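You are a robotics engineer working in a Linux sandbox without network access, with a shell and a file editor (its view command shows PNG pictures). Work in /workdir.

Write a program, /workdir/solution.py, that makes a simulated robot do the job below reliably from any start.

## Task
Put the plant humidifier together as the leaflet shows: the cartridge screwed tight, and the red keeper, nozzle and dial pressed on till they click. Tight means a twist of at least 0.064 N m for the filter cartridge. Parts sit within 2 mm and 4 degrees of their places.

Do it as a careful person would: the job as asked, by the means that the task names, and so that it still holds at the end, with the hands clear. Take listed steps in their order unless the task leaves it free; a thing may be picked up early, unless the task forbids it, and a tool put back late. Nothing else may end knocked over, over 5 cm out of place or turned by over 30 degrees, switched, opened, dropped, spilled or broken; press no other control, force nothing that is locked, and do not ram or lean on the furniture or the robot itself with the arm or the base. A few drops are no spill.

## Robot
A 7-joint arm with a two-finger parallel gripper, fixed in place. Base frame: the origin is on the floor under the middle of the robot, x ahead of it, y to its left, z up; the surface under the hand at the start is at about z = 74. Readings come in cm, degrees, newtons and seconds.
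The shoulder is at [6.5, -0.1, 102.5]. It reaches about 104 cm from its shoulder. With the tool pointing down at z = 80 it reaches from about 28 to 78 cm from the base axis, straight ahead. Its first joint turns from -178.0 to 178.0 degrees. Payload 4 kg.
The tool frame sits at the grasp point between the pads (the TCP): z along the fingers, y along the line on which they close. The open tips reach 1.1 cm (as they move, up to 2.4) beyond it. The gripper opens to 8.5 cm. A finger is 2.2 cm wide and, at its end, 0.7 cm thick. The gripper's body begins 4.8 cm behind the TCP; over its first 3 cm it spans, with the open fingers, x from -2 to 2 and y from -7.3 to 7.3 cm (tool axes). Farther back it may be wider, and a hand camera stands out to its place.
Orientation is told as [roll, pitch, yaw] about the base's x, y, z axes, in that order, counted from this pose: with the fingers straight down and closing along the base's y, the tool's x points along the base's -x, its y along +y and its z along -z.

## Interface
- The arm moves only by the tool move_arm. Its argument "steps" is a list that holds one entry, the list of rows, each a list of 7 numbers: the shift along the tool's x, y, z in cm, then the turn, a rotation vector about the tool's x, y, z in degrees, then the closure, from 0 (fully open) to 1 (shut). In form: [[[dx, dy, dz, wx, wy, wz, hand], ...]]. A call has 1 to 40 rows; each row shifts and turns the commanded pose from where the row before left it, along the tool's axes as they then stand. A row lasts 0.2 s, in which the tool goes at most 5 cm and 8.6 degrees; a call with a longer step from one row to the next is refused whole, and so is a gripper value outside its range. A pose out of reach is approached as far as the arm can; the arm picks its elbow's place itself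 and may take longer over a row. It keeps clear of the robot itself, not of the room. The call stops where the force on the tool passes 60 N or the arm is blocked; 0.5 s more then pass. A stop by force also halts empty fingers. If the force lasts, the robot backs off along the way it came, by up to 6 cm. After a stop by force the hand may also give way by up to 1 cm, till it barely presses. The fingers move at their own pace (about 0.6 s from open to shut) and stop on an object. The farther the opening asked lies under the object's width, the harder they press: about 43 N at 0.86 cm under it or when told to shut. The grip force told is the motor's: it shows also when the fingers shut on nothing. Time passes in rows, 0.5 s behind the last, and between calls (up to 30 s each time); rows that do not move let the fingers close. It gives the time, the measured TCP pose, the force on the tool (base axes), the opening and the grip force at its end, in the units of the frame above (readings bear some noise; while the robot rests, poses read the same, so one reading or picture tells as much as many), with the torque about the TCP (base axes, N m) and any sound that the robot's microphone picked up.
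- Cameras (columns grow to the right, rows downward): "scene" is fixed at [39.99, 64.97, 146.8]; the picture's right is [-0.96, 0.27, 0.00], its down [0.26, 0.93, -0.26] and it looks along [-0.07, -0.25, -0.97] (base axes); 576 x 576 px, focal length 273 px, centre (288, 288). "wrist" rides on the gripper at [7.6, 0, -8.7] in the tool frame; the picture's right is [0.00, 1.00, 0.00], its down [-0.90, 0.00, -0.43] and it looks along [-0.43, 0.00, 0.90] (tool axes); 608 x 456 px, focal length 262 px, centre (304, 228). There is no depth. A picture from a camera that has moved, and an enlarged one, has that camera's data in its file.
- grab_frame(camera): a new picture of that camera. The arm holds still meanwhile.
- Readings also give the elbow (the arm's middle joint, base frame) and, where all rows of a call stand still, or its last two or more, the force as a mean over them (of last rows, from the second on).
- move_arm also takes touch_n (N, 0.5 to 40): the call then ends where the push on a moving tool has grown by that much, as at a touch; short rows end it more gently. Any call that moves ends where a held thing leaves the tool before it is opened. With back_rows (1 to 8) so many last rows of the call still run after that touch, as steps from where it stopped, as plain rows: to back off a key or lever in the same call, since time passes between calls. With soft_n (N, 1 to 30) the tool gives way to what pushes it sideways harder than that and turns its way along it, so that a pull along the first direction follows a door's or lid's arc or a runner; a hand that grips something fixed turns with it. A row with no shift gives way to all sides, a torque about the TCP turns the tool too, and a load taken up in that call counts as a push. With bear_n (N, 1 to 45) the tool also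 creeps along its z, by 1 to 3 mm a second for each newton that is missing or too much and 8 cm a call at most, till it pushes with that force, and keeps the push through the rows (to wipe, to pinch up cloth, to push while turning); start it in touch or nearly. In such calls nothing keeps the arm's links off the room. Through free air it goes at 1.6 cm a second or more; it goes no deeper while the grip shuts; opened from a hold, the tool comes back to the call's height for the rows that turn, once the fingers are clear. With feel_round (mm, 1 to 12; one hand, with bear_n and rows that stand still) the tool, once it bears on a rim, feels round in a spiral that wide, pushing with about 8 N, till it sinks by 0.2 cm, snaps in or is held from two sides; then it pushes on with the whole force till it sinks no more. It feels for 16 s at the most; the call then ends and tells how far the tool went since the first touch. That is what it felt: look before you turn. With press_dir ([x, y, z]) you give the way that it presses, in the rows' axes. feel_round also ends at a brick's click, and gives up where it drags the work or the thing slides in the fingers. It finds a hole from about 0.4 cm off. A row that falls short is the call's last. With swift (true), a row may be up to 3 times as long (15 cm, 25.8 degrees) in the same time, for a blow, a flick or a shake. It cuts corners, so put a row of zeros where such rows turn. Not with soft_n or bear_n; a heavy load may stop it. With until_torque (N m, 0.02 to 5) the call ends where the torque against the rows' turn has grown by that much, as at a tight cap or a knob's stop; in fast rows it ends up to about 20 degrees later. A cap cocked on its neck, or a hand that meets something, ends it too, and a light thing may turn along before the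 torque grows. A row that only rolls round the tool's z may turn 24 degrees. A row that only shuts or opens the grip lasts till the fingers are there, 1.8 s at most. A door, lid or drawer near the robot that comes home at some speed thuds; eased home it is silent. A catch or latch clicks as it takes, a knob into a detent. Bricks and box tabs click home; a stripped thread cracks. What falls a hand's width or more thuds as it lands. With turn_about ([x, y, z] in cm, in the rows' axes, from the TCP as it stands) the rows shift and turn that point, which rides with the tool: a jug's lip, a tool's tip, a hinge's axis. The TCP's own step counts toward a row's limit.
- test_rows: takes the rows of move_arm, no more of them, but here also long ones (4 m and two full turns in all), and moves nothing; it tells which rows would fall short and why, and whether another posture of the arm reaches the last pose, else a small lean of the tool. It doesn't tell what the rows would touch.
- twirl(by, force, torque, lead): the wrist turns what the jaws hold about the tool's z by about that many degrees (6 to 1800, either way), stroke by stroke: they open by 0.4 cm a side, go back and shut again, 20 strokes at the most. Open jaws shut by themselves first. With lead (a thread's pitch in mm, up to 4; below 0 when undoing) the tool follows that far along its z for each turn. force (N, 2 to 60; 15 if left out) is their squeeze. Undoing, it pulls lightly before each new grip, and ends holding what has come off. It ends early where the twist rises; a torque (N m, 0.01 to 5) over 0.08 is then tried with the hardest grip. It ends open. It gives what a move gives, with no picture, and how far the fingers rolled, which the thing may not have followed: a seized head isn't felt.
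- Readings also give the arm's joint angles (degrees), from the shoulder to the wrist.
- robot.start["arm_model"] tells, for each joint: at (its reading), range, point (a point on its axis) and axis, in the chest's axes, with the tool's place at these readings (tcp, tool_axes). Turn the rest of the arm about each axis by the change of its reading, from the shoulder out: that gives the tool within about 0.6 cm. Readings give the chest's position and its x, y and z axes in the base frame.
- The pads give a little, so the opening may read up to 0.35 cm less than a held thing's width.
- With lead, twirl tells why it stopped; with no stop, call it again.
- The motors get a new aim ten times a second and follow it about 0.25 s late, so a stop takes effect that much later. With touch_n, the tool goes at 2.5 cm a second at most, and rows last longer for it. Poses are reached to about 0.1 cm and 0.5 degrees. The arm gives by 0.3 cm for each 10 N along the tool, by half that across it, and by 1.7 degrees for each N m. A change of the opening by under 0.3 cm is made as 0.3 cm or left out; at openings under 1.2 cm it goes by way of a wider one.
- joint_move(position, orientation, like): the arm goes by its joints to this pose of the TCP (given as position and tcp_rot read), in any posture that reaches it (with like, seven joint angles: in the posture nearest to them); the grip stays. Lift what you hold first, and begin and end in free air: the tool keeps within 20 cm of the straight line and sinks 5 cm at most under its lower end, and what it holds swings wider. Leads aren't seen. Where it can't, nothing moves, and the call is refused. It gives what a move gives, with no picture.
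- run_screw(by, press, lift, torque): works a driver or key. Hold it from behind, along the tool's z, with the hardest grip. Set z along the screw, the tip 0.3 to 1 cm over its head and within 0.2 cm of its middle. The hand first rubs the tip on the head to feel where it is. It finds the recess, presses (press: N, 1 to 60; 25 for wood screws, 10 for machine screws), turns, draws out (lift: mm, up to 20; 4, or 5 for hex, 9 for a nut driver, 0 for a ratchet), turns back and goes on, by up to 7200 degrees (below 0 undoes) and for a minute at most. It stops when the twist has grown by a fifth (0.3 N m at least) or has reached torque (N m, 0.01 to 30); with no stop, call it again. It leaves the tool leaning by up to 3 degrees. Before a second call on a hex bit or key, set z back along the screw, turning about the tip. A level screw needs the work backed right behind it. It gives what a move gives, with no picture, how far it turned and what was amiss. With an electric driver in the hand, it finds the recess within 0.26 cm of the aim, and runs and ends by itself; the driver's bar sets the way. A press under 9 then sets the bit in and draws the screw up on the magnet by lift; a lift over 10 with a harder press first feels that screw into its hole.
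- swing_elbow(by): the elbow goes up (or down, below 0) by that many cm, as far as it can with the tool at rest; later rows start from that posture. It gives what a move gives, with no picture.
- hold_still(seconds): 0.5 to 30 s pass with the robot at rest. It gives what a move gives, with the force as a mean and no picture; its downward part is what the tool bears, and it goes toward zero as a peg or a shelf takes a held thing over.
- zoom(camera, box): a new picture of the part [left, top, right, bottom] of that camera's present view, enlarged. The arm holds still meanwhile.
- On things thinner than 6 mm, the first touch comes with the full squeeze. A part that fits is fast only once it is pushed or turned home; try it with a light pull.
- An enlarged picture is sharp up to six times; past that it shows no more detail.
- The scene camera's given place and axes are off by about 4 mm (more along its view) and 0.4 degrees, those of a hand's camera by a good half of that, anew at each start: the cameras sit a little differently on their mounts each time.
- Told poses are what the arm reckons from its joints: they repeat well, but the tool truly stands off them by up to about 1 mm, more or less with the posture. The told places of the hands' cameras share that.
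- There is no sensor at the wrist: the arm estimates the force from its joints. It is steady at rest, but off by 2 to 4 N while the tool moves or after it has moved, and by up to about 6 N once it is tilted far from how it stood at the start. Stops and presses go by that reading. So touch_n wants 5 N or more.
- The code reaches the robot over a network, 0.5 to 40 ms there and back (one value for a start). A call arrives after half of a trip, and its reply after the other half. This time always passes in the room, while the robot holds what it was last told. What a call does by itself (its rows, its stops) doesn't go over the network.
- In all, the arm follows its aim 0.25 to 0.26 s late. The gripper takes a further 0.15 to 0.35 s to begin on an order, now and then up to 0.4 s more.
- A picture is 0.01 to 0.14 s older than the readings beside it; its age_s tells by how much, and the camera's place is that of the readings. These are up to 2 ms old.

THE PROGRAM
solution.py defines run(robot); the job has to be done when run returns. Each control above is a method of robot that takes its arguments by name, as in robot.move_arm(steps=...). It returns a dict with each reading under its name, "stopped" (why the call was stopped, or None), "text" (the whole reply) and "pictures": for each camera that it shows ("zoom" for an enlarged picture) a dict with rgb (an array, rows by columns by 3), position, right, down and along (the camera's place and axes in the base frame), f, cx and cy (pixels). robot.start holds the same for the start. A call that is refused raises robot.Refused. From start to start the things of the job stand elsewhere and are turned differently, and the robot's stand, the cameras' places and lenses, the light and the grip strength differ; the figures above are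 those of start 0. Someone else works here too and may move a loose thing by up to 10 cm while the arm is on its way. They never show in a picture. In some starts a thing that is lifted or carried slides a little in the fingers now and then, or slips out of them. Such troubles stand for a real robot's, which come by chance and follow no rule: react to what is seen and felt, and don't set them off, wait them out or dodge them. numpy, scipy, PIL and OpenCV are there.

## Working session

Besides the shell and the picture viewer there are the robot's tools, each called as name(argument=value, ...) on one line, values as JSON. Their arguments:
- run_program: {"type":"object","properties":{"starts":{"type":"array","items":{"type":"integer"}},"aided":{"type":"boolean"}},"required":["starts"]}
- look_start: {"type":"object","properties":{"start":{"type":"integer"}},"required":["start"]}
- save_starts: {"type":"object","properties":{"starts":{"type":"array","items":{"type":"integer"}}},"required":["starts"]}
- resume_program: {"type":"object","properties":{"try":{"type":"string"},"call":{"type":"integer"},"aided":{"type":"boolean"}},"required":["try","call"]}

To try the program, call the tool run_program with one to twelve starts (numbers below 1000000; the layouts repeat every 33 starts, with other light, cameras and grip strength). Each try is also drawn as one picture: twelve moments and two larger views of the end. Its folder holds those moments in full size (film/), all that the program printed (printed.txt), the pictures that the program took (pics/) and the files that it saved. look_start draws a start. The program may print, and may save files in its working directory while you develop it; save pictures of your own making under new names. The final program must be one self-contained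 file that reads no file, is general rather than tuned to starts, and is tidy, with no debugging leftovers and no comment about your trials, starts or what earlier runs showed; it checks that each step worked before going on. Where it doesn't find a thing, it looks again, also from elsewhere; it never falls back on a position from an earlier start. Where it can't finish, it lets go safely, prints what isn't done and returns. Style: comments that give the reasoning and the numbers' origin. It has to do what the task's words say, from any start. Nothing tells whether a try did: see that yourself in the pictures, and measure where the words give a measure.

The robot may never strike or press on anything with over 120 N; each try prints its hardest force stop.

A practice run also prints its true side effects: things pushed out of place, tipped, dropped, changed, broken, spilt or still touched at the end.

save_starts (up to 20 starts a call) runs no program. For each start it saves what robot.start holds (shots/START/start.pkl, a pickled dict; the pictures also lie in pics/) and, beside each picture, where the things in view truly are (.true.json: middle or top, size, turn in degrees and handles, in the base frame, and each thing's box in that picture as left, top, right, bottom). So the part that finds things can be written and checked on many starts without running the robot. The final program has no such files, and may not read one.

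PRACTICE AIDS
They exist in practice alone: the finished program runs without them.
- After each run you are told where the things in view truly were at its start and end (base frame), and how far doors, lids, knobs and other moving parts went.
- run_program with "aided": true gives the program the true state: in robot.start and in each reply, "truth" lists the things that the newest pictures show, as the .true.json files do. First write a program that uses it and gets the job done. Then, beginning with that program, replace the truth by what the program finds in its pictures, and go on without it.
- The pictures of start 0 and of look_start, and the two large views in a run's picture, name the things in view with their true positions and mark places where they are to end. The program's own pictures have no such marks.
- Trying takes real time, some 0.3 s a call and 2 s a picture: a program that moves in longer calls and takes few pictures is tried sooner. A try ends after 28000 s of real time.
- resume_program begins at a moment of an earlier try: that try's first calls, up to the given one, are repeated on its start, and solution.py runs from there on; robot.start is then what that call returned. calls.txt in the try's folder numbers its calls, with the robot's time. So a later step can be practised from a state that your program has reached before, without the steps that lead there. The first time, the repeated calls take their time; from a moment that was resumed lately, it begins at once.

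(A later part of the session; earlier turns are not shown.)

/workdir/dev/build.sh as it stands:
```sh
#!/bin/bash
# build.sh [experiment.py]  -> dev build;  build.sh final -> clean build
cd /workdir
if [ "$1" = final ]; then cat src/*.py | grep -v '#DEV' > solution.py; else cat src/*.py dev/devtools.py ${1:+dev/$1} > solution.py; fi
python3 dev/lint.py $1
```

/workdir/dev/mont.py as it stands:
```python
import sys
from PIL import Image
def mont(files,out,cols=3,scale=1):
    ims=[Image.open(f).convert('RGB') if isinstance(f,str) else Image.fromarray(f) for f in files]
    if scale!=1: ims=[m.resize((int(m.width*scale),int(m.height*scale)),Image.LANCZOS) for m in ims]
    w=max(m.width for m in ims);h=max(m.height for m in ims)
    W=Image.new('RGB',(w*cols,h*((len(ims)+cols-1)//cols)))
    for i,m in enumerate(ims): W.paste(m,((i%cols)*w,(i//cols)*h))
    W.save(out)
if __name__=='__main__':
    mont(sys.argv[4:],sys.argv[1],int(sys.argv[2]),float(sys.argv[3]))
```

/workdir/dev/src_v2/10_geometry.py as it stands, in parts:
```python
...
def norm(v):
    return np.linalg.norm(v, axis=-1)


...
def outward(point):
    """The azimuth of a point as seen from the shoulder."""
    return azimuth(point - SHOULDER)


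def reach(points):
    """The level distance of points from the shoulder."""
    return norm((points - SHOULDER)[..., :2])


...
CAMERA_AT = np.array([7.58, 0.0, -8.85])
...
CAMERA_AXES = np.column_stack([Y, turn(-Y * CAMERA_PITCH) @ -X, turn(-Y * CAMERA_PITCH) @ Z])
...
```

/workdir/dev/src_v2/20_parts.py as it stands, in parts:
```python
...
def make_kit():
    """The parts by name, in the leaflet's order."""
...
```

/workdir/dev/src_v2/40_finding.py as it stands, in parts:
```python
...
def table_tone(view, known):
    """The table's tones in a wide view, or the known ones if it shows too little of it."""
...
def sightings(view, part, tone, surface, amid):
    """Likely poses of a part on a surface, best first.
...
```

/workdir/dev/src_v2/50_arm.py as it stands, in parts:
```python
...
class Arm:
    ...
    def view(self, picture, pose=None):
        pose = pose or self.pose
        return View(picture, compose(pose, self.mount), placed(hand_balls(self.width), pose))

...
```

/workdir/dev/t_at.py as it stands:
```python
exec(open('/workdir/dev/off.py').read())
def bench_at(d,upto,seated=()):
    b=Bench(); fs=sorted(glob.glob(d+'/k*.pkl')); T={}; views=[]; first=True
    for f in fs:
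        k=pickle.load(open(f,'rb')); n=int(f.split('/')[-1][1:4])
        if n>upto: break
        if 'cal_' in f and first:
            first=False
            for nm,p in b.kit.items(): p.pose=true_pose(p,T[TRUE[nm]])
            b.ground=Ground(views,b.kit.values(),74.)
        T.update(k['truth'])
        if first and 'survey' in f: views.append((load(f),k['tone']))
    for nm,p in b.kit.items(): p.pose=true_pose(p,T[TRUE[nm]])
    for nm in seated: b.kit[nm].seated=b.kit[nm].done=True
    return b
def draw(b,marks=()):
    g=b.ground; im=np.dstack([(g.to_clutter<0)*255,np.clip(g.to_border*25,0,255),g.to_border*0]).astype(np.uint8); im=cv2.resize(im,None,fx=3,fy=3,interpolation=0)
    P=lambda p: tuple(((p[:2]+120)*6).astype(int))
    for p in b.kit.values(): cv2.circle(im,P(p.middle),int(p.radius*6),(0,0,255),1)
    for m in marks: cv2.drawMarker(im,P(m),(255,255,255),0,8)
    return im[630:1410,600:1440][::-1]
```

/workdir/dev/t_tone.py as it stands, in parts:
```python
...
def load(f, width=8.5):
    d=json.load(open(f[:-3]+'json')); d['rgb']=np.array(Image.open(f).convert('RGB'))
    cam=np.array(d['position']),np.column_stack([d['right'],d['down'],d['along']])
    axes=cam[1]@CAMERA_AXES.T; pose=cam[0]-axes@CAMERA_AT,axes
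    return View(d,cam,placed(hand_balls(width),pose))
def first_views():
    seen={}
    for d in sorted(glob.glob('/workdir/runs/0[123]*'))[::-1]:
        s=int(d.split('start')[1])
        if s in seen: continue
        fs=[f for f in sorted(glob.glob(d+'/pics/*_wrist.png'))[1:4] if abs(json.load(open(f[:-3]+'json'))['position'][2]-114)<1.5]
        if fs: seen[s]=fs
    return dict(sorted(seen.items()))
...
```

View /workdir/v/a.png

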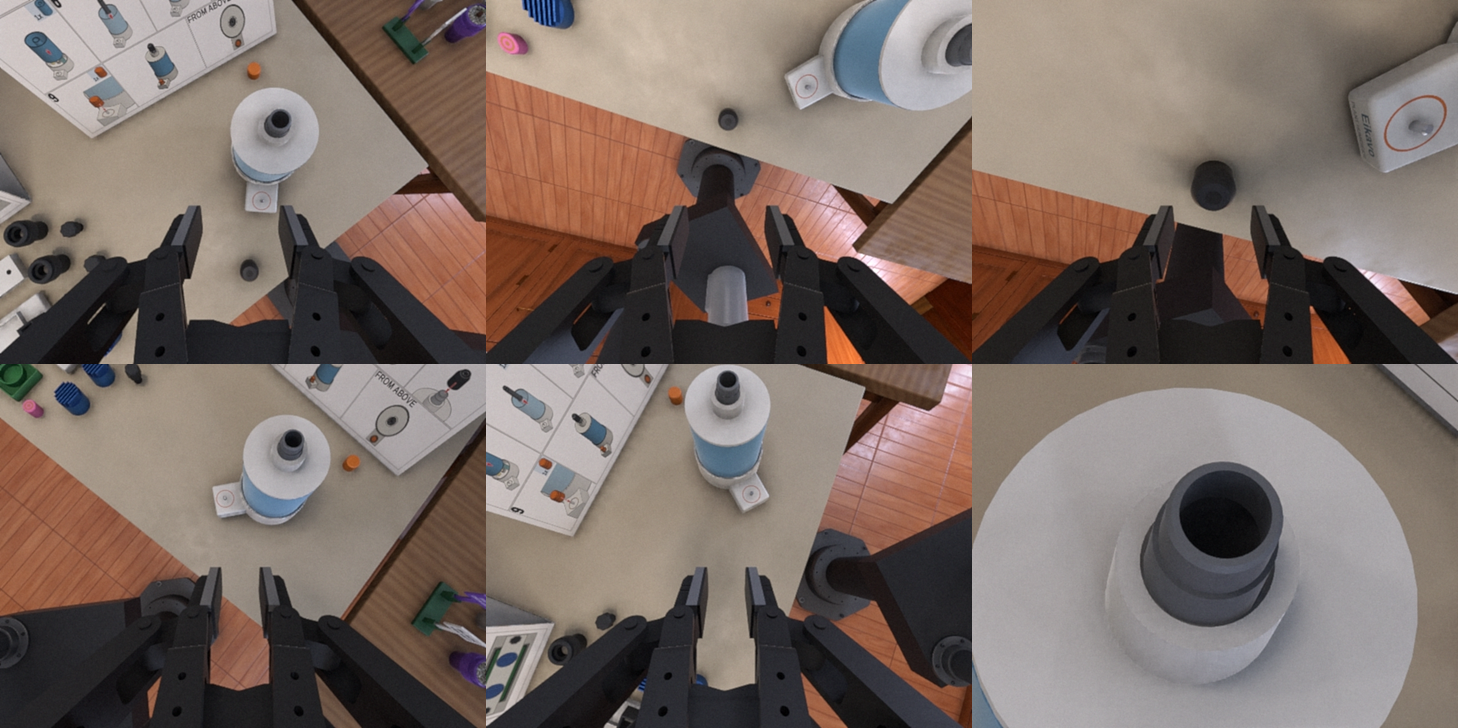

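```bash
cd /workdir && grep -c "slipped" runs/0[23]*/printed.txt | grep -v ":0" ; for d in runs/0[23]*; do grep -H "slipped" $d/printed.txt | sort | uniq -c; done | sed 's/printed.txt:At the//' | cut -c1-110; cat runs/034_start24/printed.txt runs/034_start28/printed.txt; ls runs | tail -50 | tr '\n' ' '
```

```text
runs/020_start1/printed.txt:1
runs/020_start2/printed.txt:1
runs/023_start4/printed.txt:3
runs/024_start10/printed.txt:2
runs/024_start12/printed.txt:1
runs/025_start18/printed.txt:1
runs/026_start0/printed.txt:3
runs/026_start13/printed.txt:5
runs/027_start0/printed.txt:2
runs/027_start13/printed.txt:4
runs/027_start2/printed.txt:4
runs/027_start3/printed.txt:1
runs/029_start22/printed.txt:1
runs/030_start23/printed.txt:2
runs/031_start42/printed.txt:1
runs/032_start1/printed.txt:4
runs/032_start12/printed.txt:4
runs/032_start15/printed.txt:4
runs/032_start22/printed.txt:4
runs/032_start4/printed.txt:6
runs/032_start7/printed.txt:4
runs/033_start1/printed.txt:4
runs/033_start22/printed.txt:6
runs/033_start37/printed.txt:4
runs/033_start9/printed.txt:4
runs/034_start24/printed.txt:3
runs/034_start26/printed.txt:1
runs/034_start28/printed.txt:1
runs/034_start32/printed.txt:1
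      1 runs/020_start1/ float ring: the base slipped out of the fingers.
      1 runs/020_start2/ float ring: the float ring slipped out of the fingers.
      1 runs/023_start4/ cartridge: the cartridge slipped out of the fingers.
      1 runs/023_start4/ float ring: the float ring slipped out of the fingers.
      1 runs/023_start4/ tank: the tank slipped out of the fingers.
      1 runs/024_start10/ dial: the dial slipped out of the fingers.
      1 runs/024_start10/ tank: the tank slipped out of the fingers.
      1 runs/024_start12/ float ring: the base slipped out of the fingers.
      1 runs/025_start18/ cartridge: the cartridge slipped out of the fingers.
      1 runs/026_start0/ float ring: the float ring slipped out of the fingers.
      1 runs/026_start0/ keeper: the keeper slipped out of the fingers.
      1 runs/026_start0/ pipe: the pipe slipped out of the fingers.
      1 runs/026_start13/ float ring: the float ring slipped out of the fingers.
      1 runs/026_start13/ keeper: the keeper slipped out of the fingers.
      1 runs/026_start13/ lid: the lid slipped out of the fingers.
      1 runs/026_start13/ nozzle: the nozzle slipped out of the fingers.
      1 runs/026_start13/ pipe: the pipe slipped out of the fingers.
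      1 runs/027_start0/ float ring: the float ring slipped out of the fingers.
      1 runs/027_start0/ keeper: the keeper slipped out of the fingers.
      1 runs/027_start13/ float ring: the float ring slipped out of the fingers.
      1 runs/027_start13/ keeper: the keeper slipped out of the fingers.
      1 runs/027_start13/ pipe: the lid slipped out of the fingers.
      1 runs/027_start13/ pipe: the pipe slipped out of the fingers.
      1 runs/027_start2/ float ring: the float ring slipped out of the fingers.
      1 runs/027_start2/ keeper: the keeper slipped out of the fingers.
      2 runs/027_start2/ pipe: the pipe slipped out of the fingers.
      1 runs/027_start3/ float ring: the float ring slipped out of the fingers.
      1 runs/029_start22/ lid: the lid slipped out of the fingers.
      1 runs/030_start23/ cartridge: the base slipped out of the fingers.
      1 runs/030_start23/ tank: the tank slipped out of the fingers.
      1 runs/031_start42/ cartridge: the cartridge slipped out of the fingers.
      1 runs/032_start1/ dial: the dial slipped out of the fingers.
      1 runs/032_start1/ keeper: the keeper slipped out of the fingers.
      1 runs/032_start1/ nozzle: the nozzle slipped out of the fingers.
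      1 runs/032_start1/ pipe: the pipe slipped out of the fingers.
      1 runs/032_start12/ dial: the dial slipped out of the fingers.
      1 runs/032_start12/ keeper: the keeper slipped out of the fingers.
      1 runs/032_start12/ nozzle: the nozzle slipped out of the fingers.
      1 runs/032_start12/ pipe: the pipe slipped out of the fingers.
      1 runs/032_start15/ dial: the dial slipped out of the fingers.
      1 runs/032_start15/ keeper: the keeper slipped out of the fingers.
      1 runs/032_start15/ nozzle: the nozzle slipped out of the fingers.
      1 runs/032_start15/ pipe: the pipe slipped out of the fingers.
      3 runs/032_start22/ keeper: the base slipped out of the fingers.
      1 runs/032_start22/ keeper: the keeper slipped out of the fingers.
      1 runs/032_start4/ keeper: the keeper slipped out of the fingers.
      1 runs/032_start4/ lid: the lid slipped out of the fingers.
      1 runs/032_start4/ nozzle: the nozzle slipped out of the fingers.
      1 runs/032_start4/ pipe: the pipe slipped out of the fingers.
      1 runs/032_start4/ tank: the dial slipped out of the fingers.
      1 runs/032_start4/ tank: the tank slipped out of the fingers.
      1 runs/032_start7/ dial: the dial slipped out of the fingers.
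      1 runs/032_start7/ keeper: the keeper slipped out of the fingers.
      1 runs/032_start7/ nozzle: the nozzle slipped out of the fingers.
      1 runs/032_start7/ pipe: the pipe slipped out of the fingers.
      1 runs/033_start1/ dial: the dial slipped out of the fingers.
      1 runs/033_start1/ float ring: the float ring slipped out of the fingers.
      1 runs/033_start1/ keeper: the keeper slipped out of the fingers.
      1 runs/033_start1/ nozzle: the nozzle slipped out of the fingers.
      1 runs/033_start22/ dial: the dial slipped out of the fingers.
      1 runs/033_start22/ float ring: the float ring slipped out of the fingers.
      3 runs/033_start22/ keeper: the keeper slipped out of the fingers.
      1 runs/033_start22/ nozzle: the nozzle slipped out of the fingers.
      1 runs/033_start37/ float ring: the float ring slipped out of the fingers.
      1 runs/033_start37/ keeper: the keeper slipped out of the fingers.
      1 runs/033_start37/ nozzle: the nozzle slipped out of the fingers.
      1 runs/033_start37/ tank: the dial slipped out of the fingers.
      1 runs/033_start9/ dial: the dial slipped out of the fingers.
      1 runs/033_start9/ float ring: the float ring slipped out of the fingers.
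      1 runs/033_start9/ keeper: the keeper slipped out of the fingers.
      1 runs/033_start9/ nozzle: the nozzle slipped out of the fingers.
      3 runs/034_start24/ pipe: the pipe slipped out of the fingers.
      1 runs/034_start26/ nozzle: the nozzle slipped out of the fingers.
      1 runs/034_start28/ pipe: the pipe slipped out of the fingers.
      1 runs/034_start32/ cartridge: the cartridge slipped out of the fingers.
At the pipe: the pipe slipped out of the fingers.
At the pipe: the pipe is not where it seemed to be.
At the pipe: the pipe is not where it seemed to be.
At the pipe: the pipe is not where it seemed to be.
At the pipe: the pipe slipped out of the fingers.
At the pipe: the pipe slipped out of the fingers.
The humidifier is put together.
At the pipe: the pipe slipped out of the fingers.
At the pipe: the arm was stopped on its way.
At the dial: the dial has been moved.
The humidifier is put together.
025_start17 025_start18 025_start19 026_start0 026_start13 027_start0 027_start13 027_start2 027_start3 028_start0 028_start13 028_start16 028_start2 028_start3 028_start8 029_start20 029_start21 029_start22 029_start23 030_start21 030_start23 031_start21 031_start34 031_start37 031_start38 031_start40 031_start42 031_start45 031_start48 031_start53 031_start55 032_start1 032_start12 032_start15 032_start22 032_start4 032_start7 033_start1 033_start22 033_start37 033_start9 034_start24 034_start25 034_start26 034_start27 034_start28 034_start29 034_start30 034_start31 034_start32 
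```

View /workdir/runs/034_start24/film.png

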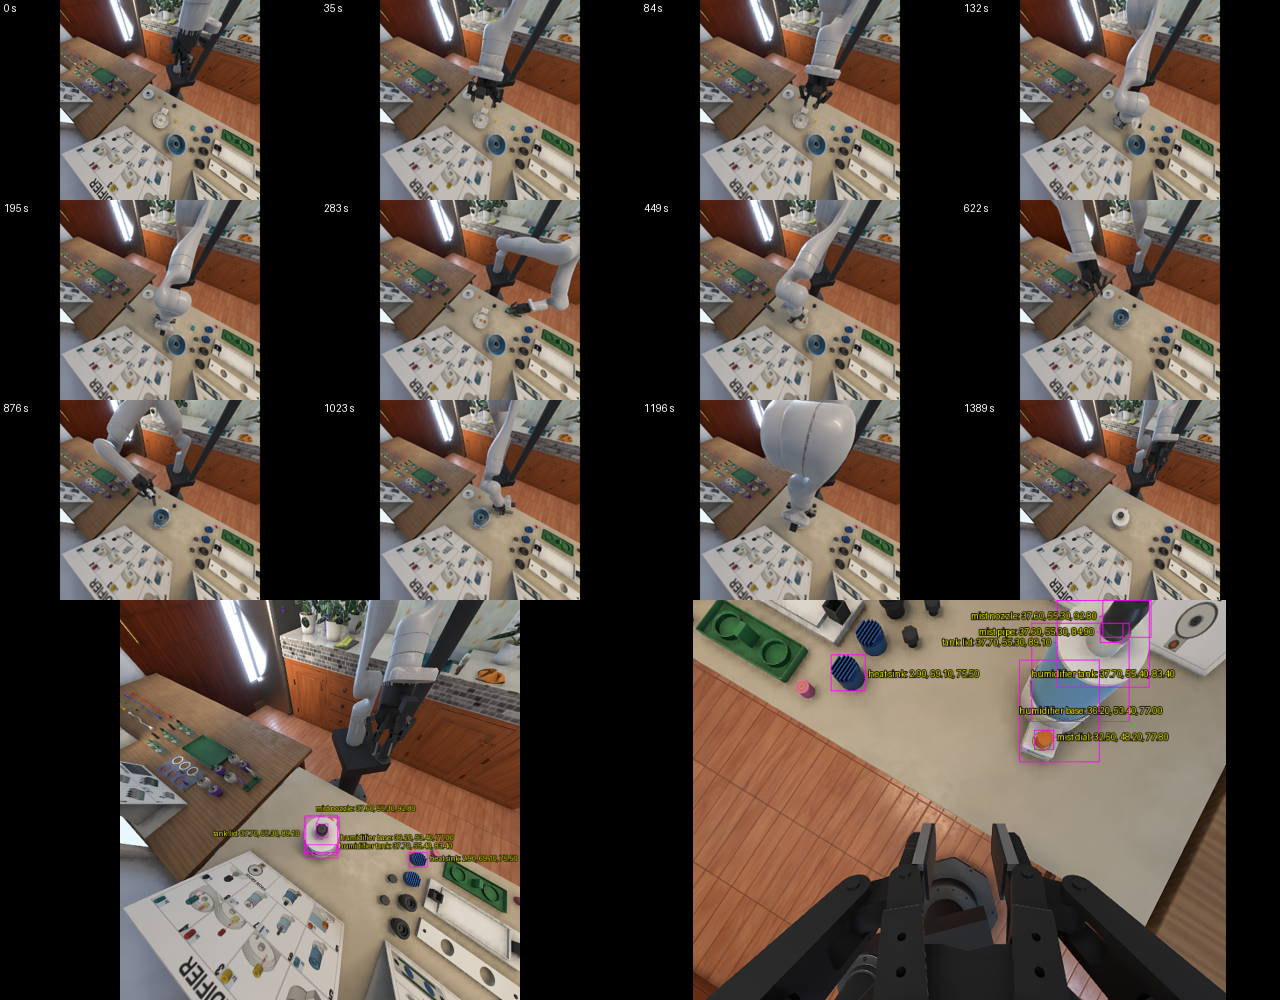

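```bash
cd /workdir && cat > dev/seq.py <<'E'
import glob,json,sys
d=sys.argv[1]; lo,hi=int(sys.argv[2]),int(sys.argv[3])
for f in sorted(glob.glob(d+'/pics/*.json'),key=lambda f:int(f.split('/')[-1].split('_')[0])):
    j=json.load(open(f)); n=int(f.split('/')[-1].split('_')[0])
    if lo<=n<=hi and ('wrist' in f or len(sys.argv)>4): print(f.split('/')[-1][:-5],[round(x) for x in j['position']],end=' | ')
E
python3 dev/seq.py runs/034_start24 300 900
```

```text
305_wrist [33, 76, 113] | 308_wrist [33, 76, 99] | 346_wrist [57, 35, 114] | 355_wrist [64, 46, 113] | 359_wrist [64, 46, 102] | 375_wrist [40, 39, 114] | 383_wrist [54, 38, 114] | 392_wrist [47, 46, 114] | 401_wrist [54, 39, 114] | 412_wrist [47, 46, 114] | 420_wrist [54, 38, 114] | 427_wrist [47, 46, 114] | 435_wrist [54, 39, 114] | 444_wrist [67, 47, 99] | 447_wrist [67, 47, 92] | 460_wrist [47, 30, 91] | 479_wrist [30, 35, 114] | 489_wrist [44, 43, 113] | 492_wrist [45, 44, 102] | 505_wrist [30, 34, 114] | 513_wrist [28, 51, 111] | 523_wrist [50, 32, 93] | 534_wrist [9, 56, 106] | 551_wrist [12, 42, 114] | 563_wrist [18, 52, 114] | 566_wrist [18, 52, 92] | 579_wrist [23, 38, 114] | 587_wrist [32, 45, 111] | 597_wrist [15, 52, 102] | 600_wrist [15, 52, 92] | 611_wrist [4, 57, 88] | 627_wrist [12, 42, 114] | 637_wrist [18, 58, 112] | 640_wrist [18, 58, 102] | 674_wrist [33, 33, 114] | 686_wrist [49, 34, 111] | 689_wrist [49, 34, 90] | 726_wrist [25, 38, 114] | 734_wrist [25, 52, 111] | 737_wrist [25, 52, 89] | 782_wrist [20, 40, 114] | 791_wrist [44, 40, 106] | 794_wrist [43, 40, 85] | 805_wrist [22, 47, 95] | 813_wrist [21, 48, 95] | 848_wrist [19, 50, 114] | 
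```

```bash
cd /workdir && P=runs/034_start24/pics; python3 dev/mont.py v/a.png 4 0.62 $P/359_wrist.png $P/375_wrist.png $P/383_wrist.png $P/435_wrist.png $P/447_wrist.png $P/460_wrist.png $P/479_wrist.png $P/492_wrist.png $P/505_wrist.png $P/523_wrist.png $P/534_wrist.png $P/551_wrist.png $P/566_wrist.png $P/579_wrist.png $P/600_wrist.png $P/627_wrist.png
```

```text
(no output)
```

View /workdir/v/a.png

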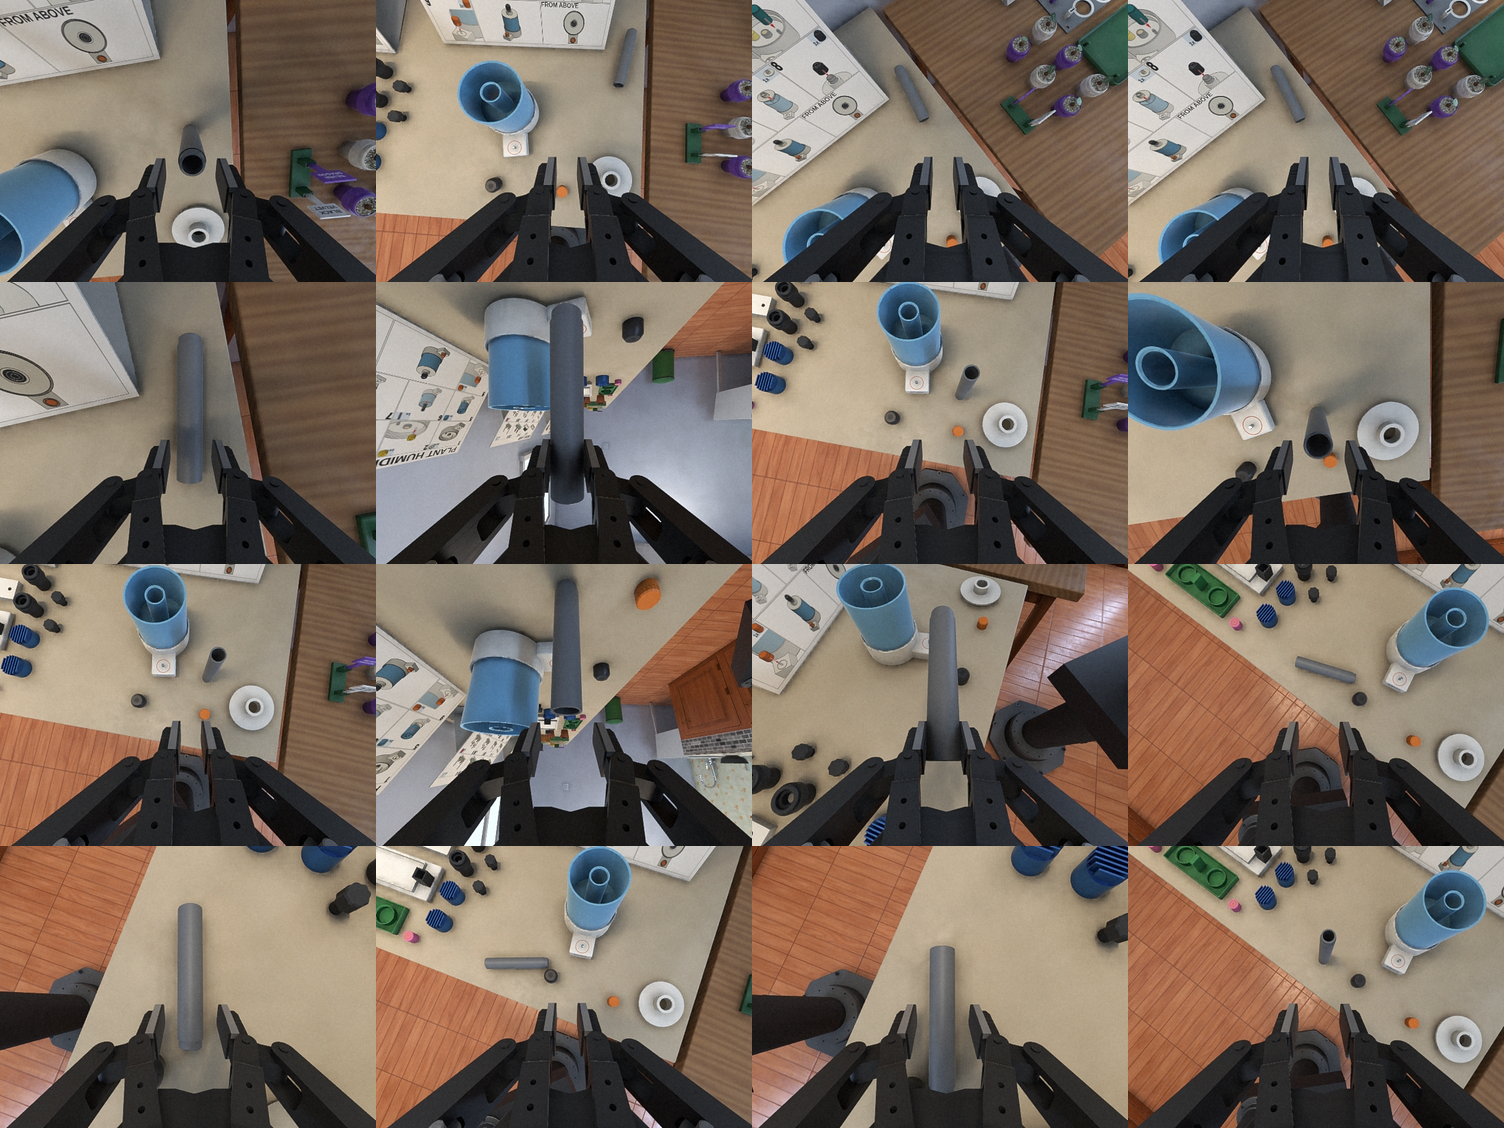

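```bash
cd /workdir && dev/build.sh >/dev/null; cat > dev/t_tone2.py <<'E'
import sys; sys.argv=sys.argv[:1]
exec(open('/workdir/dev/t_tone.py').read().split("if __name__")[0])
def say(*a): pass
def common_tones(view):
    tones = view.tones[view.past_hand][::16]
    found=[]
    rest=tones
    for _ in range(6):
        probes=rest[::max(1,len(rest)//300)]
        near=norm((rest[None]-probes[:,None])/[0.05,0.05,0.5])<1
        best=near[np.argmax(near.sum(1))]
        if best.sum()<0.03*len(tones): break
        tone=np.median(rest[best],axis=0); found.append((tone,best.sum()/len(tones)))
        rest=rest[norm((rest-tone)/[0.06,0.075,0.7])>1]
    return found
kit=make_kit()
for s,fs in first_views().items():
    v=load(fs[0]); old=table_tone(v,None); t0=time.time(); out=[]
    for tone,share in common_tones(v):
        n=[p.name[0] for p in kit.values() if sightings(v,p,tone,74.,'table')]
        out.append('%s%s %.2f %s'%('*' if old is not None and norm((tone-old)/[.05,.05,.5])<.7 else '',tone,share,''.join(n)))
    print(s,'%.1fs'%(time.time()-t0),' | '.join(out))
E
python3 dev/t_tone2.py | sed 's/  */ /g; s/0\././g' | cut -c1-200
```

```text
0 2.5s *[ .08 -.12 5.09] .46 bfktplnd | [ .03 -.02 5.3 ] .10 n | [ .44 -.31 4.85] .10 t | [ .27 -.25 4.68] .09 c | [.01 .03 4.34] .04 
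1 2.6s *[ .04 -.09 4.91] .31 bfctlnd | [ .19 -.19 4.46] .20 c | [-.02 .02 5.09] .12 n | [ .36 -.21 4.61] .05 t | [-.08 .11 3.86] .03 
2 2.5s *[ .11 -.16 4.98] .38 bfkctplnd | [ .27 -.27 4.51] .20 c | [ .05 -.06 5.06] .08 tn | [ .46 -.35 4.71] .04 | [ .4 -.26 4.71] .04 t
3 2.1s *[ .07 -.12 4.93] .42 bfctlnd | [ .01 -.01 5.16] .21 nd | [ .43 -.29 4.65] .10 | [-. .03 3.98] .03 
4 2.0s *[ .06 -.1 4.99] .46 bfkctlnd | [. . 5.16] .18 n | [ .42 -.27 4.7 ] .11 t | [ .36 -.2 4.75] .03 t
5 2.1s *[ .1 -.14 5.11] .34 bfkctplnd | [ .27 -.24 4.64] .20 c | [ .05 -.03 5.26] .10 n | [ .43 -.28 4.77] .07 t
6 2.2s *[ .1 -.15 5.11] .33 bfkctplnd | [ .27 -.25 4.68] .21 c | [ .05 -.03 5.26] .12 nd | [ .44 -.29 4.79] .04 
7 3.3s *[ .06 -.1 5.03] .41 bfkctplnd | [ .23 -.22 4.56] .17 c | [ .01 -. 5.21] .11 cnd | [ .43 -.28 4.75] .04 | [-.02 .05 4.26] .04 | [ .38 -.2 4.74] .03 t
8 2.2s *[ .08 -.12 4.79] .42 bfkctplnd | [ .25 -.23 4.36] .17 c | [ .02 -.01 4.94] .09 tnd | [ .42 -.25 4.53] .04 
9 2.0s *[ .03 -.12 5.05] .41 bfkctpln | [ .2 -.23 4.54] .19 c | [-.02 -.01 5.26] .17 nd | [-.05 .02 4.39] .03 d
10 2.4s *[ .06 -.09 4.87] .40 bfkctplnd | [ .24 -.23 4.48] .16 c | [ .41 -.25 4.63] .11 t | [-. .02 5. ] .07 n | [-.02 .07 4.18] .04 d
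11 2.9s *[ .1 -.13 4.88] .40 bfkctplnd | [ .26 -.24 4.43] .14 c | [ .47 -.31 4.65] .08 | [ .04 -.02 4.99] .06 n | [ .41 -.23 4.69] .05 t | [.02 .03 4.19] .03 d
12 2.2s *[ .05 -.12 5.07] .39 bfctplnd | [ .24 -.24 4.63] .21 c | [ .01 -.03 5.3 ] .15 nd | [ .37 -.25 4.79] .03 
13 2.5s *[ .1 -.14 5.22] .29 bfkclnd | [ .26 -.26 4.87] .24 c | [ .41 -.29 4.95] .10 | [ .04 -.03 5.38] .08 | [ .35 -.22 5.13] .03 
14 2.3s *[ .09 -.1 4.97] .42 bfkctplnd | [ .25 -.21 4.49] .15 c | [.03 .01 5.15] .12 cn | [ .44 -.28 4.74] .06 
15 2.1s *[ .1 -.15 4.95] .41 bctplnd | [ .05 -.05 5.12] .17 n | [ .46 -.33 4.64] .08 | [ .27 -.26 4.47] .05 
16 2.8s *[ .05 -.08 5.04] .37 bfkctplnd | [ .22 -.21 4.64] .19 c | [-. .02 5.22] .09 tn | [ .42 -.25 4.74] .08 t | [-.03 .08 4.2 ] .04 | [ .35 -.18 4.86] .04 t
17 2.8s *[ .04 -.11 5. ] .39 bfkctplnd | [ .21 -.21 4.54] .16 c | [-.01 . 5.15] .07 n | [ .36 -.22 4.68] .07 t | [ .42 -.29 4.68] .05 
18 2.5s *[ .06 -.07 5.01] .44 bfkctlnd | [.01 .03 5.19] .13 n | [ .42 -.24 4.72] .07 | [-.01 .09 4.05] .04 | [ .35 -.15 4.8 ] .03 
19 2.2s *[ .09 -.16 5.08] .35 bfkcplnd | [ .45 -.34 4.76] .19 t | [ .03 -.06 5.26] .08 nd | [ .38 -.28 4.88] .04 t
20 3.0s *[ .05 -.1 5.08] .40 bfkctplnd | [ .22 -.21 4.63] .14 c | [-.01 . 5.24] .08 ftn | [ .41 -.28 4.79] .07 | [ .35 -.2 4.84] .06 t | [-.03 .06 4.23] .03 f
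21 3.1s *[ .1 -.1 5.13] .33 bfkctplnd | [ .47 -.31 4.82] .20 | [ .05 -.01 5.3 ] .13 n | [ .41 -.23 4.86] .05 | [ .27 -.22 4.67] .04 c | [.01 .09 4.11] .03 
22 1.9s *[ .1 -.15 5.07] .43 bfktpln | [ .28 -.28 4.56] .16 c | [ .05 -.06 5.27] .14 nd | [ .03 -.01 4.34] .05 d
23 2.3s *[ .07 -.12 5.19] .32 bfkplnd | [ .25 -.24 4.79] .23 c | [ .02 -.02 5.31] .10 nd | [ .4 -.27 4.92] .07 | [-.01 .06 4.52] .03 d
24 2.1s *[ .08 -.14 5.08] .36 bfkctplnd | [ .23 -.23 4.58] .18 c | [ .03 -.04 5.18] .06 n | [ .44 -.32 4.83] .06 
25 2.9s *[ .09 -.15 4.97] .40 bfkctplnd | [ .25 -.25 4.48] .14 c | [ .04 -.04 5.15] .12 n | [ .46 -.32 4.66] .06 | [ .38 -.21 4.66] .03 t | [.02 . 4.17] .03 d
26 2.2s *[ .08 -.1 4.95] .34 bfkctplnd | [ .25 -.21 4.49] .22 c | [.03 . 5.12] .13 nd | [ .41 -.22 4.63] .05 t
27 2.1s *[ .04 -.09 5.05] .30 bfkctlnd | [ .22 -.21 4.65] .22 c | [-.01 .01 5.2 ] .13 d | [ .37 -.23 4.78] .08 
28 1.9s *[ .07 -.12 5.03] .36 bfkctlnd | [ .24 -.23 4.62] .19 c | [ .01 -.02 5.18] .09 t | [ .39 -.26 4.76] .07 
29 2.4s *[ .04 -.1 5.01] .42 bfkctplnd | [ .23 -.25 4.59] .16 c | [ .39 -.28 4.73] .11 t | [-.02 . 5.16] .07 n | [-.03 .05 4.27] .04 d
30 2.6s [-.02 -.16 5.05] .42 bfkctplnd | [ .35 -.35 4.76] .14 | [-.07 -.06 5.24] .11 n | [ .16 -.28 4.62] .06 | [-.09 -.02 4.26] .03 
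31 1.8s *[ .09 -.09 4.99] .40 bfctlnd | [.03 . 5.2 ] .16 ftn | [ .45 -.27 4.66] .10 t
32 2.1s *[ .02 -.1 4.93] .35 bfkctplnd | [ .2 -.21 4.52] .22 c | [-.03 . 5.08] .11 n | [ .36 -.23 4.62] .05 t
34 2.0s *[ .12 -.18 5.05] .44 bfkctplnd | [ .06 -.07 5.23] .15 n | [ .47 -.38 4.79] .09 t | [ .05 -.04 4.25] .03 
37 2.3s *[ .09 -.12 5.05] .31 bfkctlnd | [ .27 -.25 4.61] .19 c | [ .43 -.28 4.73] .10 | [ .04 -.02 5.16] .07 | [ .36 -.23 4.9 ] .03 t
38 2.6s *[ .12 -.17 5.03] .37 bfkctplnd | [ .29 -.28 4.55] .10 c | [ .5 -.37 4.72] .08 | [ .07 -.07 5.21] .07 n | [ .43 -.28 4.75] .05 t
40 2.4s *[ .07 -.07 5.02] .34 bfkctpld | [ .25 -.21 4.56] .23 c | [.02 .02 5.19] .14 cn | [ .41 -.23 4.72] .05 t | [-.01 .08 4.24] .04 
42 2.2s *[ .11 -.13 5.15] .37 bfkctplnd | [ .29 -.25 4.69] .21 c | [ .06 -.03 5.31] .11 nd | [ .44 -.27 4.82] .04 t
45 1.8s *[ .08 -.11 5.02] .33 bftln | [ .44 -.28 4.71] .20 t | [ .03 -. 5.25] .15 n
48 1.8s *[ .13 -.15 5.04] .43 bfkcplnd | [ .08 -.05 5.25] .20 n | [ .3 -.27 4.54] .16 c | [ .04 -.01 4.64] .04 
53 2.3s [ .43 -.32 4.66] .31 | *[ .06 -.13 4.97] .28 ktln | [ .37 -.25 4.73] .05 tn | [ .01 -.03 5.15] .04 n | [-. .03 3.98] .03 
55 2.7s *[ .09 -.11 5.11] .36 bfkctlnd | [ .25 -.21 4.73] .17 c | [ .46 -.31 4.84] .06 | [ .04 -.01 5.2 ] .06 tnd | [ .38 -.22 4.92] .05 t
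```

```bash
cd /workdir && cat > dev/t_aim.py <<'E'
import sys; sys.argv=sys.argv[:1]
exec(open('/workdir/dev/t_tone.py').read().split("if __name__")[0])
seen={}
for d in sorted(glob.glob('/workdir/runs/0[123]*'))[::-1]:
    s=int(d.split('start')[1])
    if s in seen or not os.path.exists(d+'/pics/000_scene.json'): continue
    sc=json.load(open(d+'/pics/000_scene.json')); w=json.load(open(d+'/pics/000_wrist.json'))
    if w['position'][2]>112 or len(glob.glob(d+'/pics/*_wrist.json'))<8: continue
    eye,al=np.array(sc['position']),np.array(sc['along']); aim=eye+al*(74-eye[2])/al[2]
    z=[json.load(open(f)) for f in sorted(glob.glob(d+'/pics/*_zoom.json'))[:40]]
    low=[np.array(j['position']) for j in z if j['position'][2]<100]
    cam=np.array(w['position']),np.column_stack([w['right'],w['down'],w['along']]); axes=cam[1]@CAMERA_AXES.T; tcp=cam[0]-axes@CAMERA_AT
    seen[s]=1
    print(s,'hand az %.0f r %.0f z %.0f| aim az %.0f r %.0f pitch %.0f | work az %.0f'%(outward(tcp),reach(tcp),tcp[2],outward(aim),reach(aim),np.degrees(np.arcsin(-al[2])),outward(np.mean(low,axis=0)) if low else 999),end=' ;; ')
E
python3 dev/t_aim.py
```

```text
32 hand az 74 r 45 z 101| aim az 32 r 53 pitch 43 | work az 45 ;; 31 hand az 70 r 45 z 101| aim az 60 r 51 pitch 68 | work az 39 ;; 30 hand az 102 r 47 z 100| aim az 67 r 44 pitch 68 | work az 999 ;; 29 hand az 19 r 49 z 100| aim az 47 r 40 pitch 72 | work az 51 ;; 28 hand az 29 r 41 z 103| aim az 32 r 60 pitch 53 | work az 37 ;; 27 hand az 6 r 48 z 102| aim az 18 r 58 pitch 56 | work az 38 ;; 9 hand az 3 r 48 z 100| aim az 46 r 73 pitch 55 | work az 55 ;; 37 hand az 5 r 42 z 103| aim az 23 r 68 pitch 56 | work az 39 ;; 22 hand az 76 r 44 z 101| aim az 46 r 72 pitch 25 | work az 57 ;; 1 hand az 61 r 43 z 102| aim az 25 r 50 pitch 58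 | work az 42 ;; 4 hand az 60 r 43 z 102| aim az 60 r 71 pitch 75 | work az 37 ;; 48 hand az 60 r 41 z 100| aim az 5 r 69 pitch 48 | work az 13 ;; 21 hand az 101 r 47 z 102| aim az 64 r 30 pitch 61 | work az 55 ;; 2 hand az 32 r 49 z 101| aim az 43 r 49 pitch 74 | work az 57 ;; 0 hand az 79 r 45 z 101| aim az 58 r 55 pitch 75 | work az 65 ;; 19 hand az 78 r 41 z 99| aim az 62 r 39 pitch 67 | work az 48 ;; 14 hand az 78 r 44 z 102| aim az 57 r 49 pitch 71 | work az 62 ;; 11 hand az 52 r 42 z 102| aim az 48 r 53 pitch 65 | work az 53 ;; 10 hand az 56 r 42 z 100| aim az 44 r 53 pitch 58 | work az 47 ;; 
```

```bash
cd /workdir && cat dev/t_fuzz3.py; cat dev/off.py; cat dev/e11.py dev/e12.py
```

```text
import sys; argv=sys.argv
src=open('/workdir/dev/t_fuzz2.py').read().split("for d in argv[2:]")[0]; exec(src.replace("import sys; argv=sys.argv; ","")); 
for d in argv[2:]:
    b=first_bench(d); m=b.base_move()
    if m: b.place(b.base,compose(berthed(b.base,relative(m.grasp.hand,b.base.pose),m.berth)[0],relative(m.grasp.hand,b.base.pose))); b.base.pose=(b.base.pose[0]*[1,1,0]+74*Z,b.base.pose[1])
    rng=np.random.default_rng([int(argv[1]),int(d.split('start')[1])])
    for part in b.steps:
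        for way in ('wall','far') if part.name in ('keeper','cartridge','nozzle','dial') else ():
            for _ in range(999):
                if way=='wall': a=rng.uniform(0,360); at=b.base.pose[0]+(6+part.radius+rng.uniform(.2,1.5))*level(a)
                else: a=outward(b.base.pose[0])+rng.uniform(-25,25); at=SHOULDER+rng.uniform(70,84)*level(a)
                at[2]=74
                pose=part.centred(at+Z*part.radius,axes_along(level(a+rng.choice([-90,90])+rng.uniform(-25,25))))
                if b.room_at(placed(part.balls,pose)[:,:3]*[1,1,0]+74*Z,part).min()>(0.5 if way=='wall' else 2): break
            else: continue
            part.pose=pose; t=time.time(); info='r=%.0f a=%.0f from base %.0f'%(reach(part.middle),wrap(azimuth(part.axis)-outward(part.middle)),wrap(a-outward(b.base.pose[0])))
            with b.supposing():
                try: r=' '.join(finish(b,part))
                except Trouble as e: r='FAIL %s'%e
            print(d[5:],part.name,way,info,r,'%.0fs'%(time.time()-t),flush=True)
        part.pose=(part.seat,np.eye(3)); part.seated=part.done=True
# offline helper: loads the source files into a namespace
import glob, pickle, sys, os, time
src=''.join(open(f).read() for f in sorted(glob.glob('/workdir/src/*.py')))+open('/workdir/dev/devtools.py').read()
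exec(compile(src,'src','exec'))
sys.path.insert(0,'/workdir/dev')
from mont import mont
def load(f):
    d=pickle.load(open(f,'rb'))['view']; v=View(dict(f=d['f'],cx=d['centre'][0],cy=d['centre'][1],rgb=d.get('rgb')),d['camera'],d['hand'])
    if 'jpg' in d: v.rgb=cv2.imdecode(d['jpg'],1); v.size=np.array(v.rgb.shape[1::-1])
    if isinstance(v.hand,tuple): v.hand=placed(hand_balls(d['opening']),v.hand)
    return v
def overlay(view,part,pose,obstacles=(),k=1.0,img=None,col=(255,0,255)):
    im=cv2.resize(view.rgb,None,fx=k,fy=k,interpolation=cv2.INTER_CUBIC) if img is None else img
    o=Outline(view,part,pose,obstacles)
    for p in o.pixels(pose):
        cv2.circle(im,(int(round((p[0]*k-.5)*16)),int(round((p[1]*k-.5)*16))),14,col,-1,cv2.LINE_AA,4)
    return im
GR=float(os.environ.get('GR',2.5))


# experiment: let the held part fall once per part, early in its lift (a check of the recovery)
_go = Scout.go; _dropped = set(); _rng = None
DROP = {'keeper', 'pipe', 'nozzle', 'dial'}
def go_drop(self, goal):
    global _rng
    if _rng is None: _rng = np.random.default_rng(int(abs(self.arm.robot.start['position'][0]) * 100))
    p = self.held
    if p and p.name in DROP and p.name not in _dropped:
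        _dropped.add(p.name)
        up, across, down = self.bench.route(self.arm.pose, goal, self.balls(), 2.0, 0.0)
        path = [*up, *across]; n = int(_rng.integers(3, 13))
        self.arm.follow(path[:n]); w = self.arm.asked
        say('DROP', p.name, 'foot at', compose(self.arm.pose, self.grip)[0])
        self.arm.jaws(p.waist + 1.0); self.arm.jaws(w); self.check_hold()
    return _go(self, goal)
Scout.go = go_drop


# experiment: let the held part fall once per part, early in its lift (a check of the recovery)
_go = Scout.go; _dropped = set(); _rng = None
DROP = {'float ring', 'keeper', 'nozzle', 'dial'}
def go_drop(self, goal):
    global _rng
    if _rng is None: _rng = np.random.default_rng(int(abs(self.arm.robot.start['position'][0]) * 100))
    p = self.held
    if p and p.name in DROP and p.name not in _dropped:
        _dropped.add(p.name)
        up, across, down = self.bench.route(self.arm.pose, goal, self.balls(), 2.0, 0.0)
        path = [*up, *across]; n = int(_rng.integers(3, 13))
        self.arm.follow(path[:n]); w = self.arm.asked
        say('DROP', p.name, 'foot at', compose(self.arm.pose, self.grip)[0])
        self.arm.jaws(p.waist + 1.0); self.arm.jaws(w); self.check_hold()
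    return _go(self, goal)
Scout.go = go_drop

# and take each lying short part by its ends once
_own = Bench.own_move; _ended = set()
def own_ends(self, part):
    if part.lying and not part.long and part.name not in _ended:
        move = self.berthing(part, self.grasps(part, by_ends=True), True)
        if move:
            _ended.add(part.name); say('BY ENDS', part.name); return move
    return _own(self, part)
Bench.own_move = own_ends
```

```bash
cd /workdir && cat dev/t_fuzz2.py; sed -n 1,30p dev/t_fuzz.py; ls runs/031_start34 | head; grep -h -A12 "DROP" runs/032_start1/log.txt | cut -c1-150 | head -40
```

```text
import sys; argv=sys.argv; sys.argv=argv[:1]
exec(open('/workdir/dev/t_fuzz.py').read().split("if __name__")[0])
def finish(b,part):
    log=[]; hand=station(outward(b.base.pose[0]),52)
    for i in range(7):
        move=b.next_move(part); p=move.part; grip=relative(move.grasp.hand,p.pose)
        b.route(hand,raised(move.grasp.hand,HOVER),hand_balls(move.grasp.opening),3.5,0)
        b.place(p,None); balls=np.vstack([hand_balls(p.waist),placed(p.balls,grip)])
        log.append('%s%s%.0f'%('' if p is part else p.name,'E' if globals().get('endwise',lambda g:0)(grip) else '',heading_and_tilt(move.grasp.hand[1])[1]))
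        if not move.berth: return log
        goal,drop=berthed(p,grip,move.berth); b.route(move.grasp.hand,raised(goal,2),balls,2.,0)
        foot,axes=compose(goal,grip); b.place(p,(foot-drop*Z,upright_or_flat(axes))); log[-1]+='q%d'%move.berth.quarters
    raise Trouble('loop %s'%log)
for d in argv[2:]:
    b=first_bench(d); m=b.base_move()
    if m: b.place(b.base,compose(berthed(b.base,relative(m.grasp.hand,b.base.pose),m.berth)[0],relative(m.grasp.hand,b.base.pose))); b.base.pose=(b.base.pose[0]*[1,1,0]+74*Z,b.base.pose[1])
    rng=np.random.default_rng([int(argv[1]),int(d.split('start')[1])])
    for part in b.steps:
        home=part.pose; hm=part.bottom
        for way in ('lying','lying','flipped') if part.radius<4 else ():
            for _ in range(99):
                at=hm+(b.base.pose[0]-hm)*rng.uniform(0,.8)+rng.uniform(0,8)*level(rng.uniform(0,360)); at[2]=74
                pose=part.centred(at+Z*part.radius,axes_along(level(rng.uniform(0,360)))) if way=='lying' else part.centred(at+Z*part.height/2,turn(180*X))
                if b.room_at(placed(part.balls,pose)[:,:3]*[1,1,0]+74*Z,part).min()>1: break
            part.pose=pose; t=time.time(); info='r=%.0f a=%.0f'%(reach(part.middle),wrap(azimuth(part.axis)-outward(part.middle)))
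            with b.supposing():
                try: r=' '.join(finish(b,part))
                except Trouble as e: r='FAIL %s'%e
            print(d[5:],part.name,way,info,r,'%.0fs'%(time.time()-t),flush=True)
        part.pose=(part.seat,np.eye(3)); part.seated=part.done=True
exec(open('/workdir/dev/t_at.py').read())
def say(*a): pass
def first_bench(d):
    b=Bench(); T={}; views=[]
    for f in sorted(glob.glob(d+'/k*.pkl')):
        k=pickle.load(open(f,'rb'))
        if 'cal_' in f: break
        T.update(k['truth'])
        if 'survey' in f: views.append((load(f),k['tone']))
    for nm,p in b.kit.items(): p.pose=true_pose(p,T[TRUE[nm]])
    b.ground=Ground(views,b.kit.values(),74.)
    return b
def displace(b,p,rng):
    for _ in range(50):
        d=rng.uniform(6,10)*level(rng.uniform(0,360)); pose=(p.pose[0]+d,p.pose[1])
        if p.name=='cartridge' and rng.random()<.5: pose=p.centred(p.middle+d,turn(Z*rng.uniform(0,360))@p.pose[1])
        pts=placed(p.balls,pose)[:,:3]*[1,1,0]+74*Z
        if b.room_at(pts,p).min()>1.5: b.place(p,pose); return d
def play(b,rng,victim):
    log=[]; hand=station(outward(b.base.pose[0]),52)
    for part in b.steps:
        for i in range(7):
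            move=b.base_move() or b.fetching(part) or b.next_move(part)
            if move.part.name==victim and (move.berth is None or rng.random()<.5):
                d=displace(b,move.part,rng); victim=None; log.append('MOVED %s to r=%.0f'%(move.part.name,reach(move.part.middle))); continue
            p=move.part; grip=relative(move.grasp.hand,p.pose)
            b.route(hand,raised(move.grasp.hand,HOVER),hand_balls(move.grasp.opening),3.5,0)
            b.place(p,None); balls=np.vstack([hand_balls(p.waist),placed(p.balls,grip)])
            if move.berth:
                goal,drop=berthed(p,grip,move.berth); b.route(move.grasp.hand,raised(goal,2),balls,2.,0)
calls.txt
film
film.png
k001_survey.pkl
k002_measure_base.pkl
k003_measure_float_ring.pkl
k004_measure_keeper.pkl
k005_measure_cartridge.pkl
k006_measure_tank.pkl
k007_measure_pipe.pkl
 170 DROP keeper foot at [43.24 58.46 80.2 ]
 174 TROUBLE the keeper slipped out of the fingers 
 176   across 7 [ 90.  31.  25.  78.  13.  56. -60.] off [ 15.   1.  25.   0. -17.  -4.  12.]
 180   straightened [74.8, 30.2, -0.1, 77.2, 29.6, 59.6, -71.0]
 181   TRUTH moved float keeper [43.3, 58.5, 74.7] [42.9, 60.0, 74.7] last seen at call 164
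 181   station 61.04 62.01 -44.84 missing ['keeper']
 182   measure #65 base sup 0.77 fill 0.89/0.01 moved [ 0.04 -0.1   0.  ] turn 0.7 ERR [-0.   -0.19 -0.09] ang 0 tilt 0
 183   measure #66 cartridge sup 0.76 fill 0.99/0.00 moved [ 0.02 -0.15  0.  ] turn 0.1 ERR [-0.07 -0.17 -0.1 ] ang 0 tilt 90
 184   measure #67 tank sup 0.78 fill 0.76/0.00 moved [ 0.02 -0.08  0.  ] turn 0.0 ERR [-0.01 -0.16 -0.09] ang 0 tilt 0
 185   measure #68 lid sup 0.70 fill 0.99/0.01 moved [ 0.08 -0.17  0.  ] turn 0.0 ERR [ 0.13 -0.32 -0.09] ang 0 tilt 0
 186   measure #69 nozzle sup 0.68 fill 1.00/0.00 moved [ 0.11 -0.15  0.  ] turn 0.0 ERR [ 0.17 -0.22 -0.04] ang 0 tilt 0
 187   measure #70 dial sup 0.79 fill 0.95/0.00 moved [ 0.07 -0.18  0.  ] turn 0.0 ERR [ 0.08 -0.27 -0.09] ang 0 tilt 0
 188   measure #71 keeper sup 0.78 fill 1.00/0.00 moved [ 0.03 -0.07  0.  ] turn 2.4 ERR [-0.03 -0.12 -0.09] ang 91 tilt 90
--
 540 DROP pipe foot at [75.34 35.1  79.74]
 544 TROUBLE the pipe slipped out of the fingers 
 546   across 9 [  2.  19. -16.  96. -26.  53.  74.] off [-12.   1. -16.  -1.   7.  -2.  -6.]
 547   station 31.36 51.98 44.99 missing ['pipe']
 548   measure #169 base sup 0.78 fill 0.06/0.00 moved [ 0.02 -0.28  0.  ] turn -0.8 ERR [ 0.07  0.   -0.09] ang -0 tilt 0
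 549   measure #170 nozzle sup 0.60 fill 1.00/0.00 moved [-0.05 -0.14  0.  ] turn 0.0 ERR [ 0.03  0.02 -0.04] ang 0 tilt 0
 550   measure #171 pipe sup 0.42 fill 0.00/0.00 moved [-0.08  2.79  0.  ] turn 2.0 ERR [ 5.87 15.2  -6.21] ang 90 tilt 0 REJECT
 551   measure #172 pipe sup 0.46 fill 0.93/0.00 moved [0.58 0.53 0.  ] turn 0.8 ERR [ 5.84  2.19 -6.21] ang 90 tilt 0
 553   across 13 [ 51.  34.  24.  73.   6.  51. -39.] off [ 13.   1.  24.   1. -19.  -3.  13.]
 556   glance pipe
 557   measure #174 pipe sup 0.25 fill 0.47/0.30 moved [ 0.18 -0.69  0.  ] turn 5.7 ERR [ 6.02  1.49 -6.21] ang 90 tilt 0 REJECT
 557 TROUBLE the pipe has been moved 
 559   across 13 [-16.  23. -41.  96. -12.  49.  62.] off [-29.   5. -41.  -1.  20.  -6. -17.]
--
 690 DROP nozzle foot at [62.27 32.26 76.84]
 694 TROUBLE the nozzle slipped out of the fingers 
 697   station 19.12 51.87 44.68 missing ['nozzle']
 698   measure #210 base sup 0.83 fill 0.30/0.00 moved [ 0.01 -0.04  0.  ] turn -0.2 ERR [ 0.1   0.18 -0.09] ang 1 tilt 0
 699   measure #211 dial sup 0.78 fill 0.99/0.00 moved [ 0.01 -0.02  0.  ] turn 0.0 ERR [ 0.01  0.02 -0.09] ang 0 tilt 0
 700   measure #212 nozzle sup 0.50 fill 1.00/0.00 moved [0.76 0.29 0.  ] turn 0.0 ERR [ 0.04 -0.03 -0.04] ang 0 tilt 0
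 706   measure #214 nozzle sup 0.69 fill 1.00/0.00 moved [-0.07 -0.15  0.  ] turn 0.0 ERR [-0.03 -0.18 -0.04] ang 0 tilt 0
 706 move nozzle 0.70 tilt -15.00 None
 710   across 31 [ 30.  60.  21.  40. -31.  90. -60.] off [  6.   0.  21.   1. -17.   3.   6.]
 717   measure #217 nozzle sup 0.57 fill 1.00/0.00 moved [-0.06  0.22  0.  ] turn 0.0 ERR [-0.09  0.04 -0.04] ang 0 tilt 0
 723   took nozzle 3.41 40.60 miss [-0.01  0.02  0.05]
 723   peek 2 0 0
```

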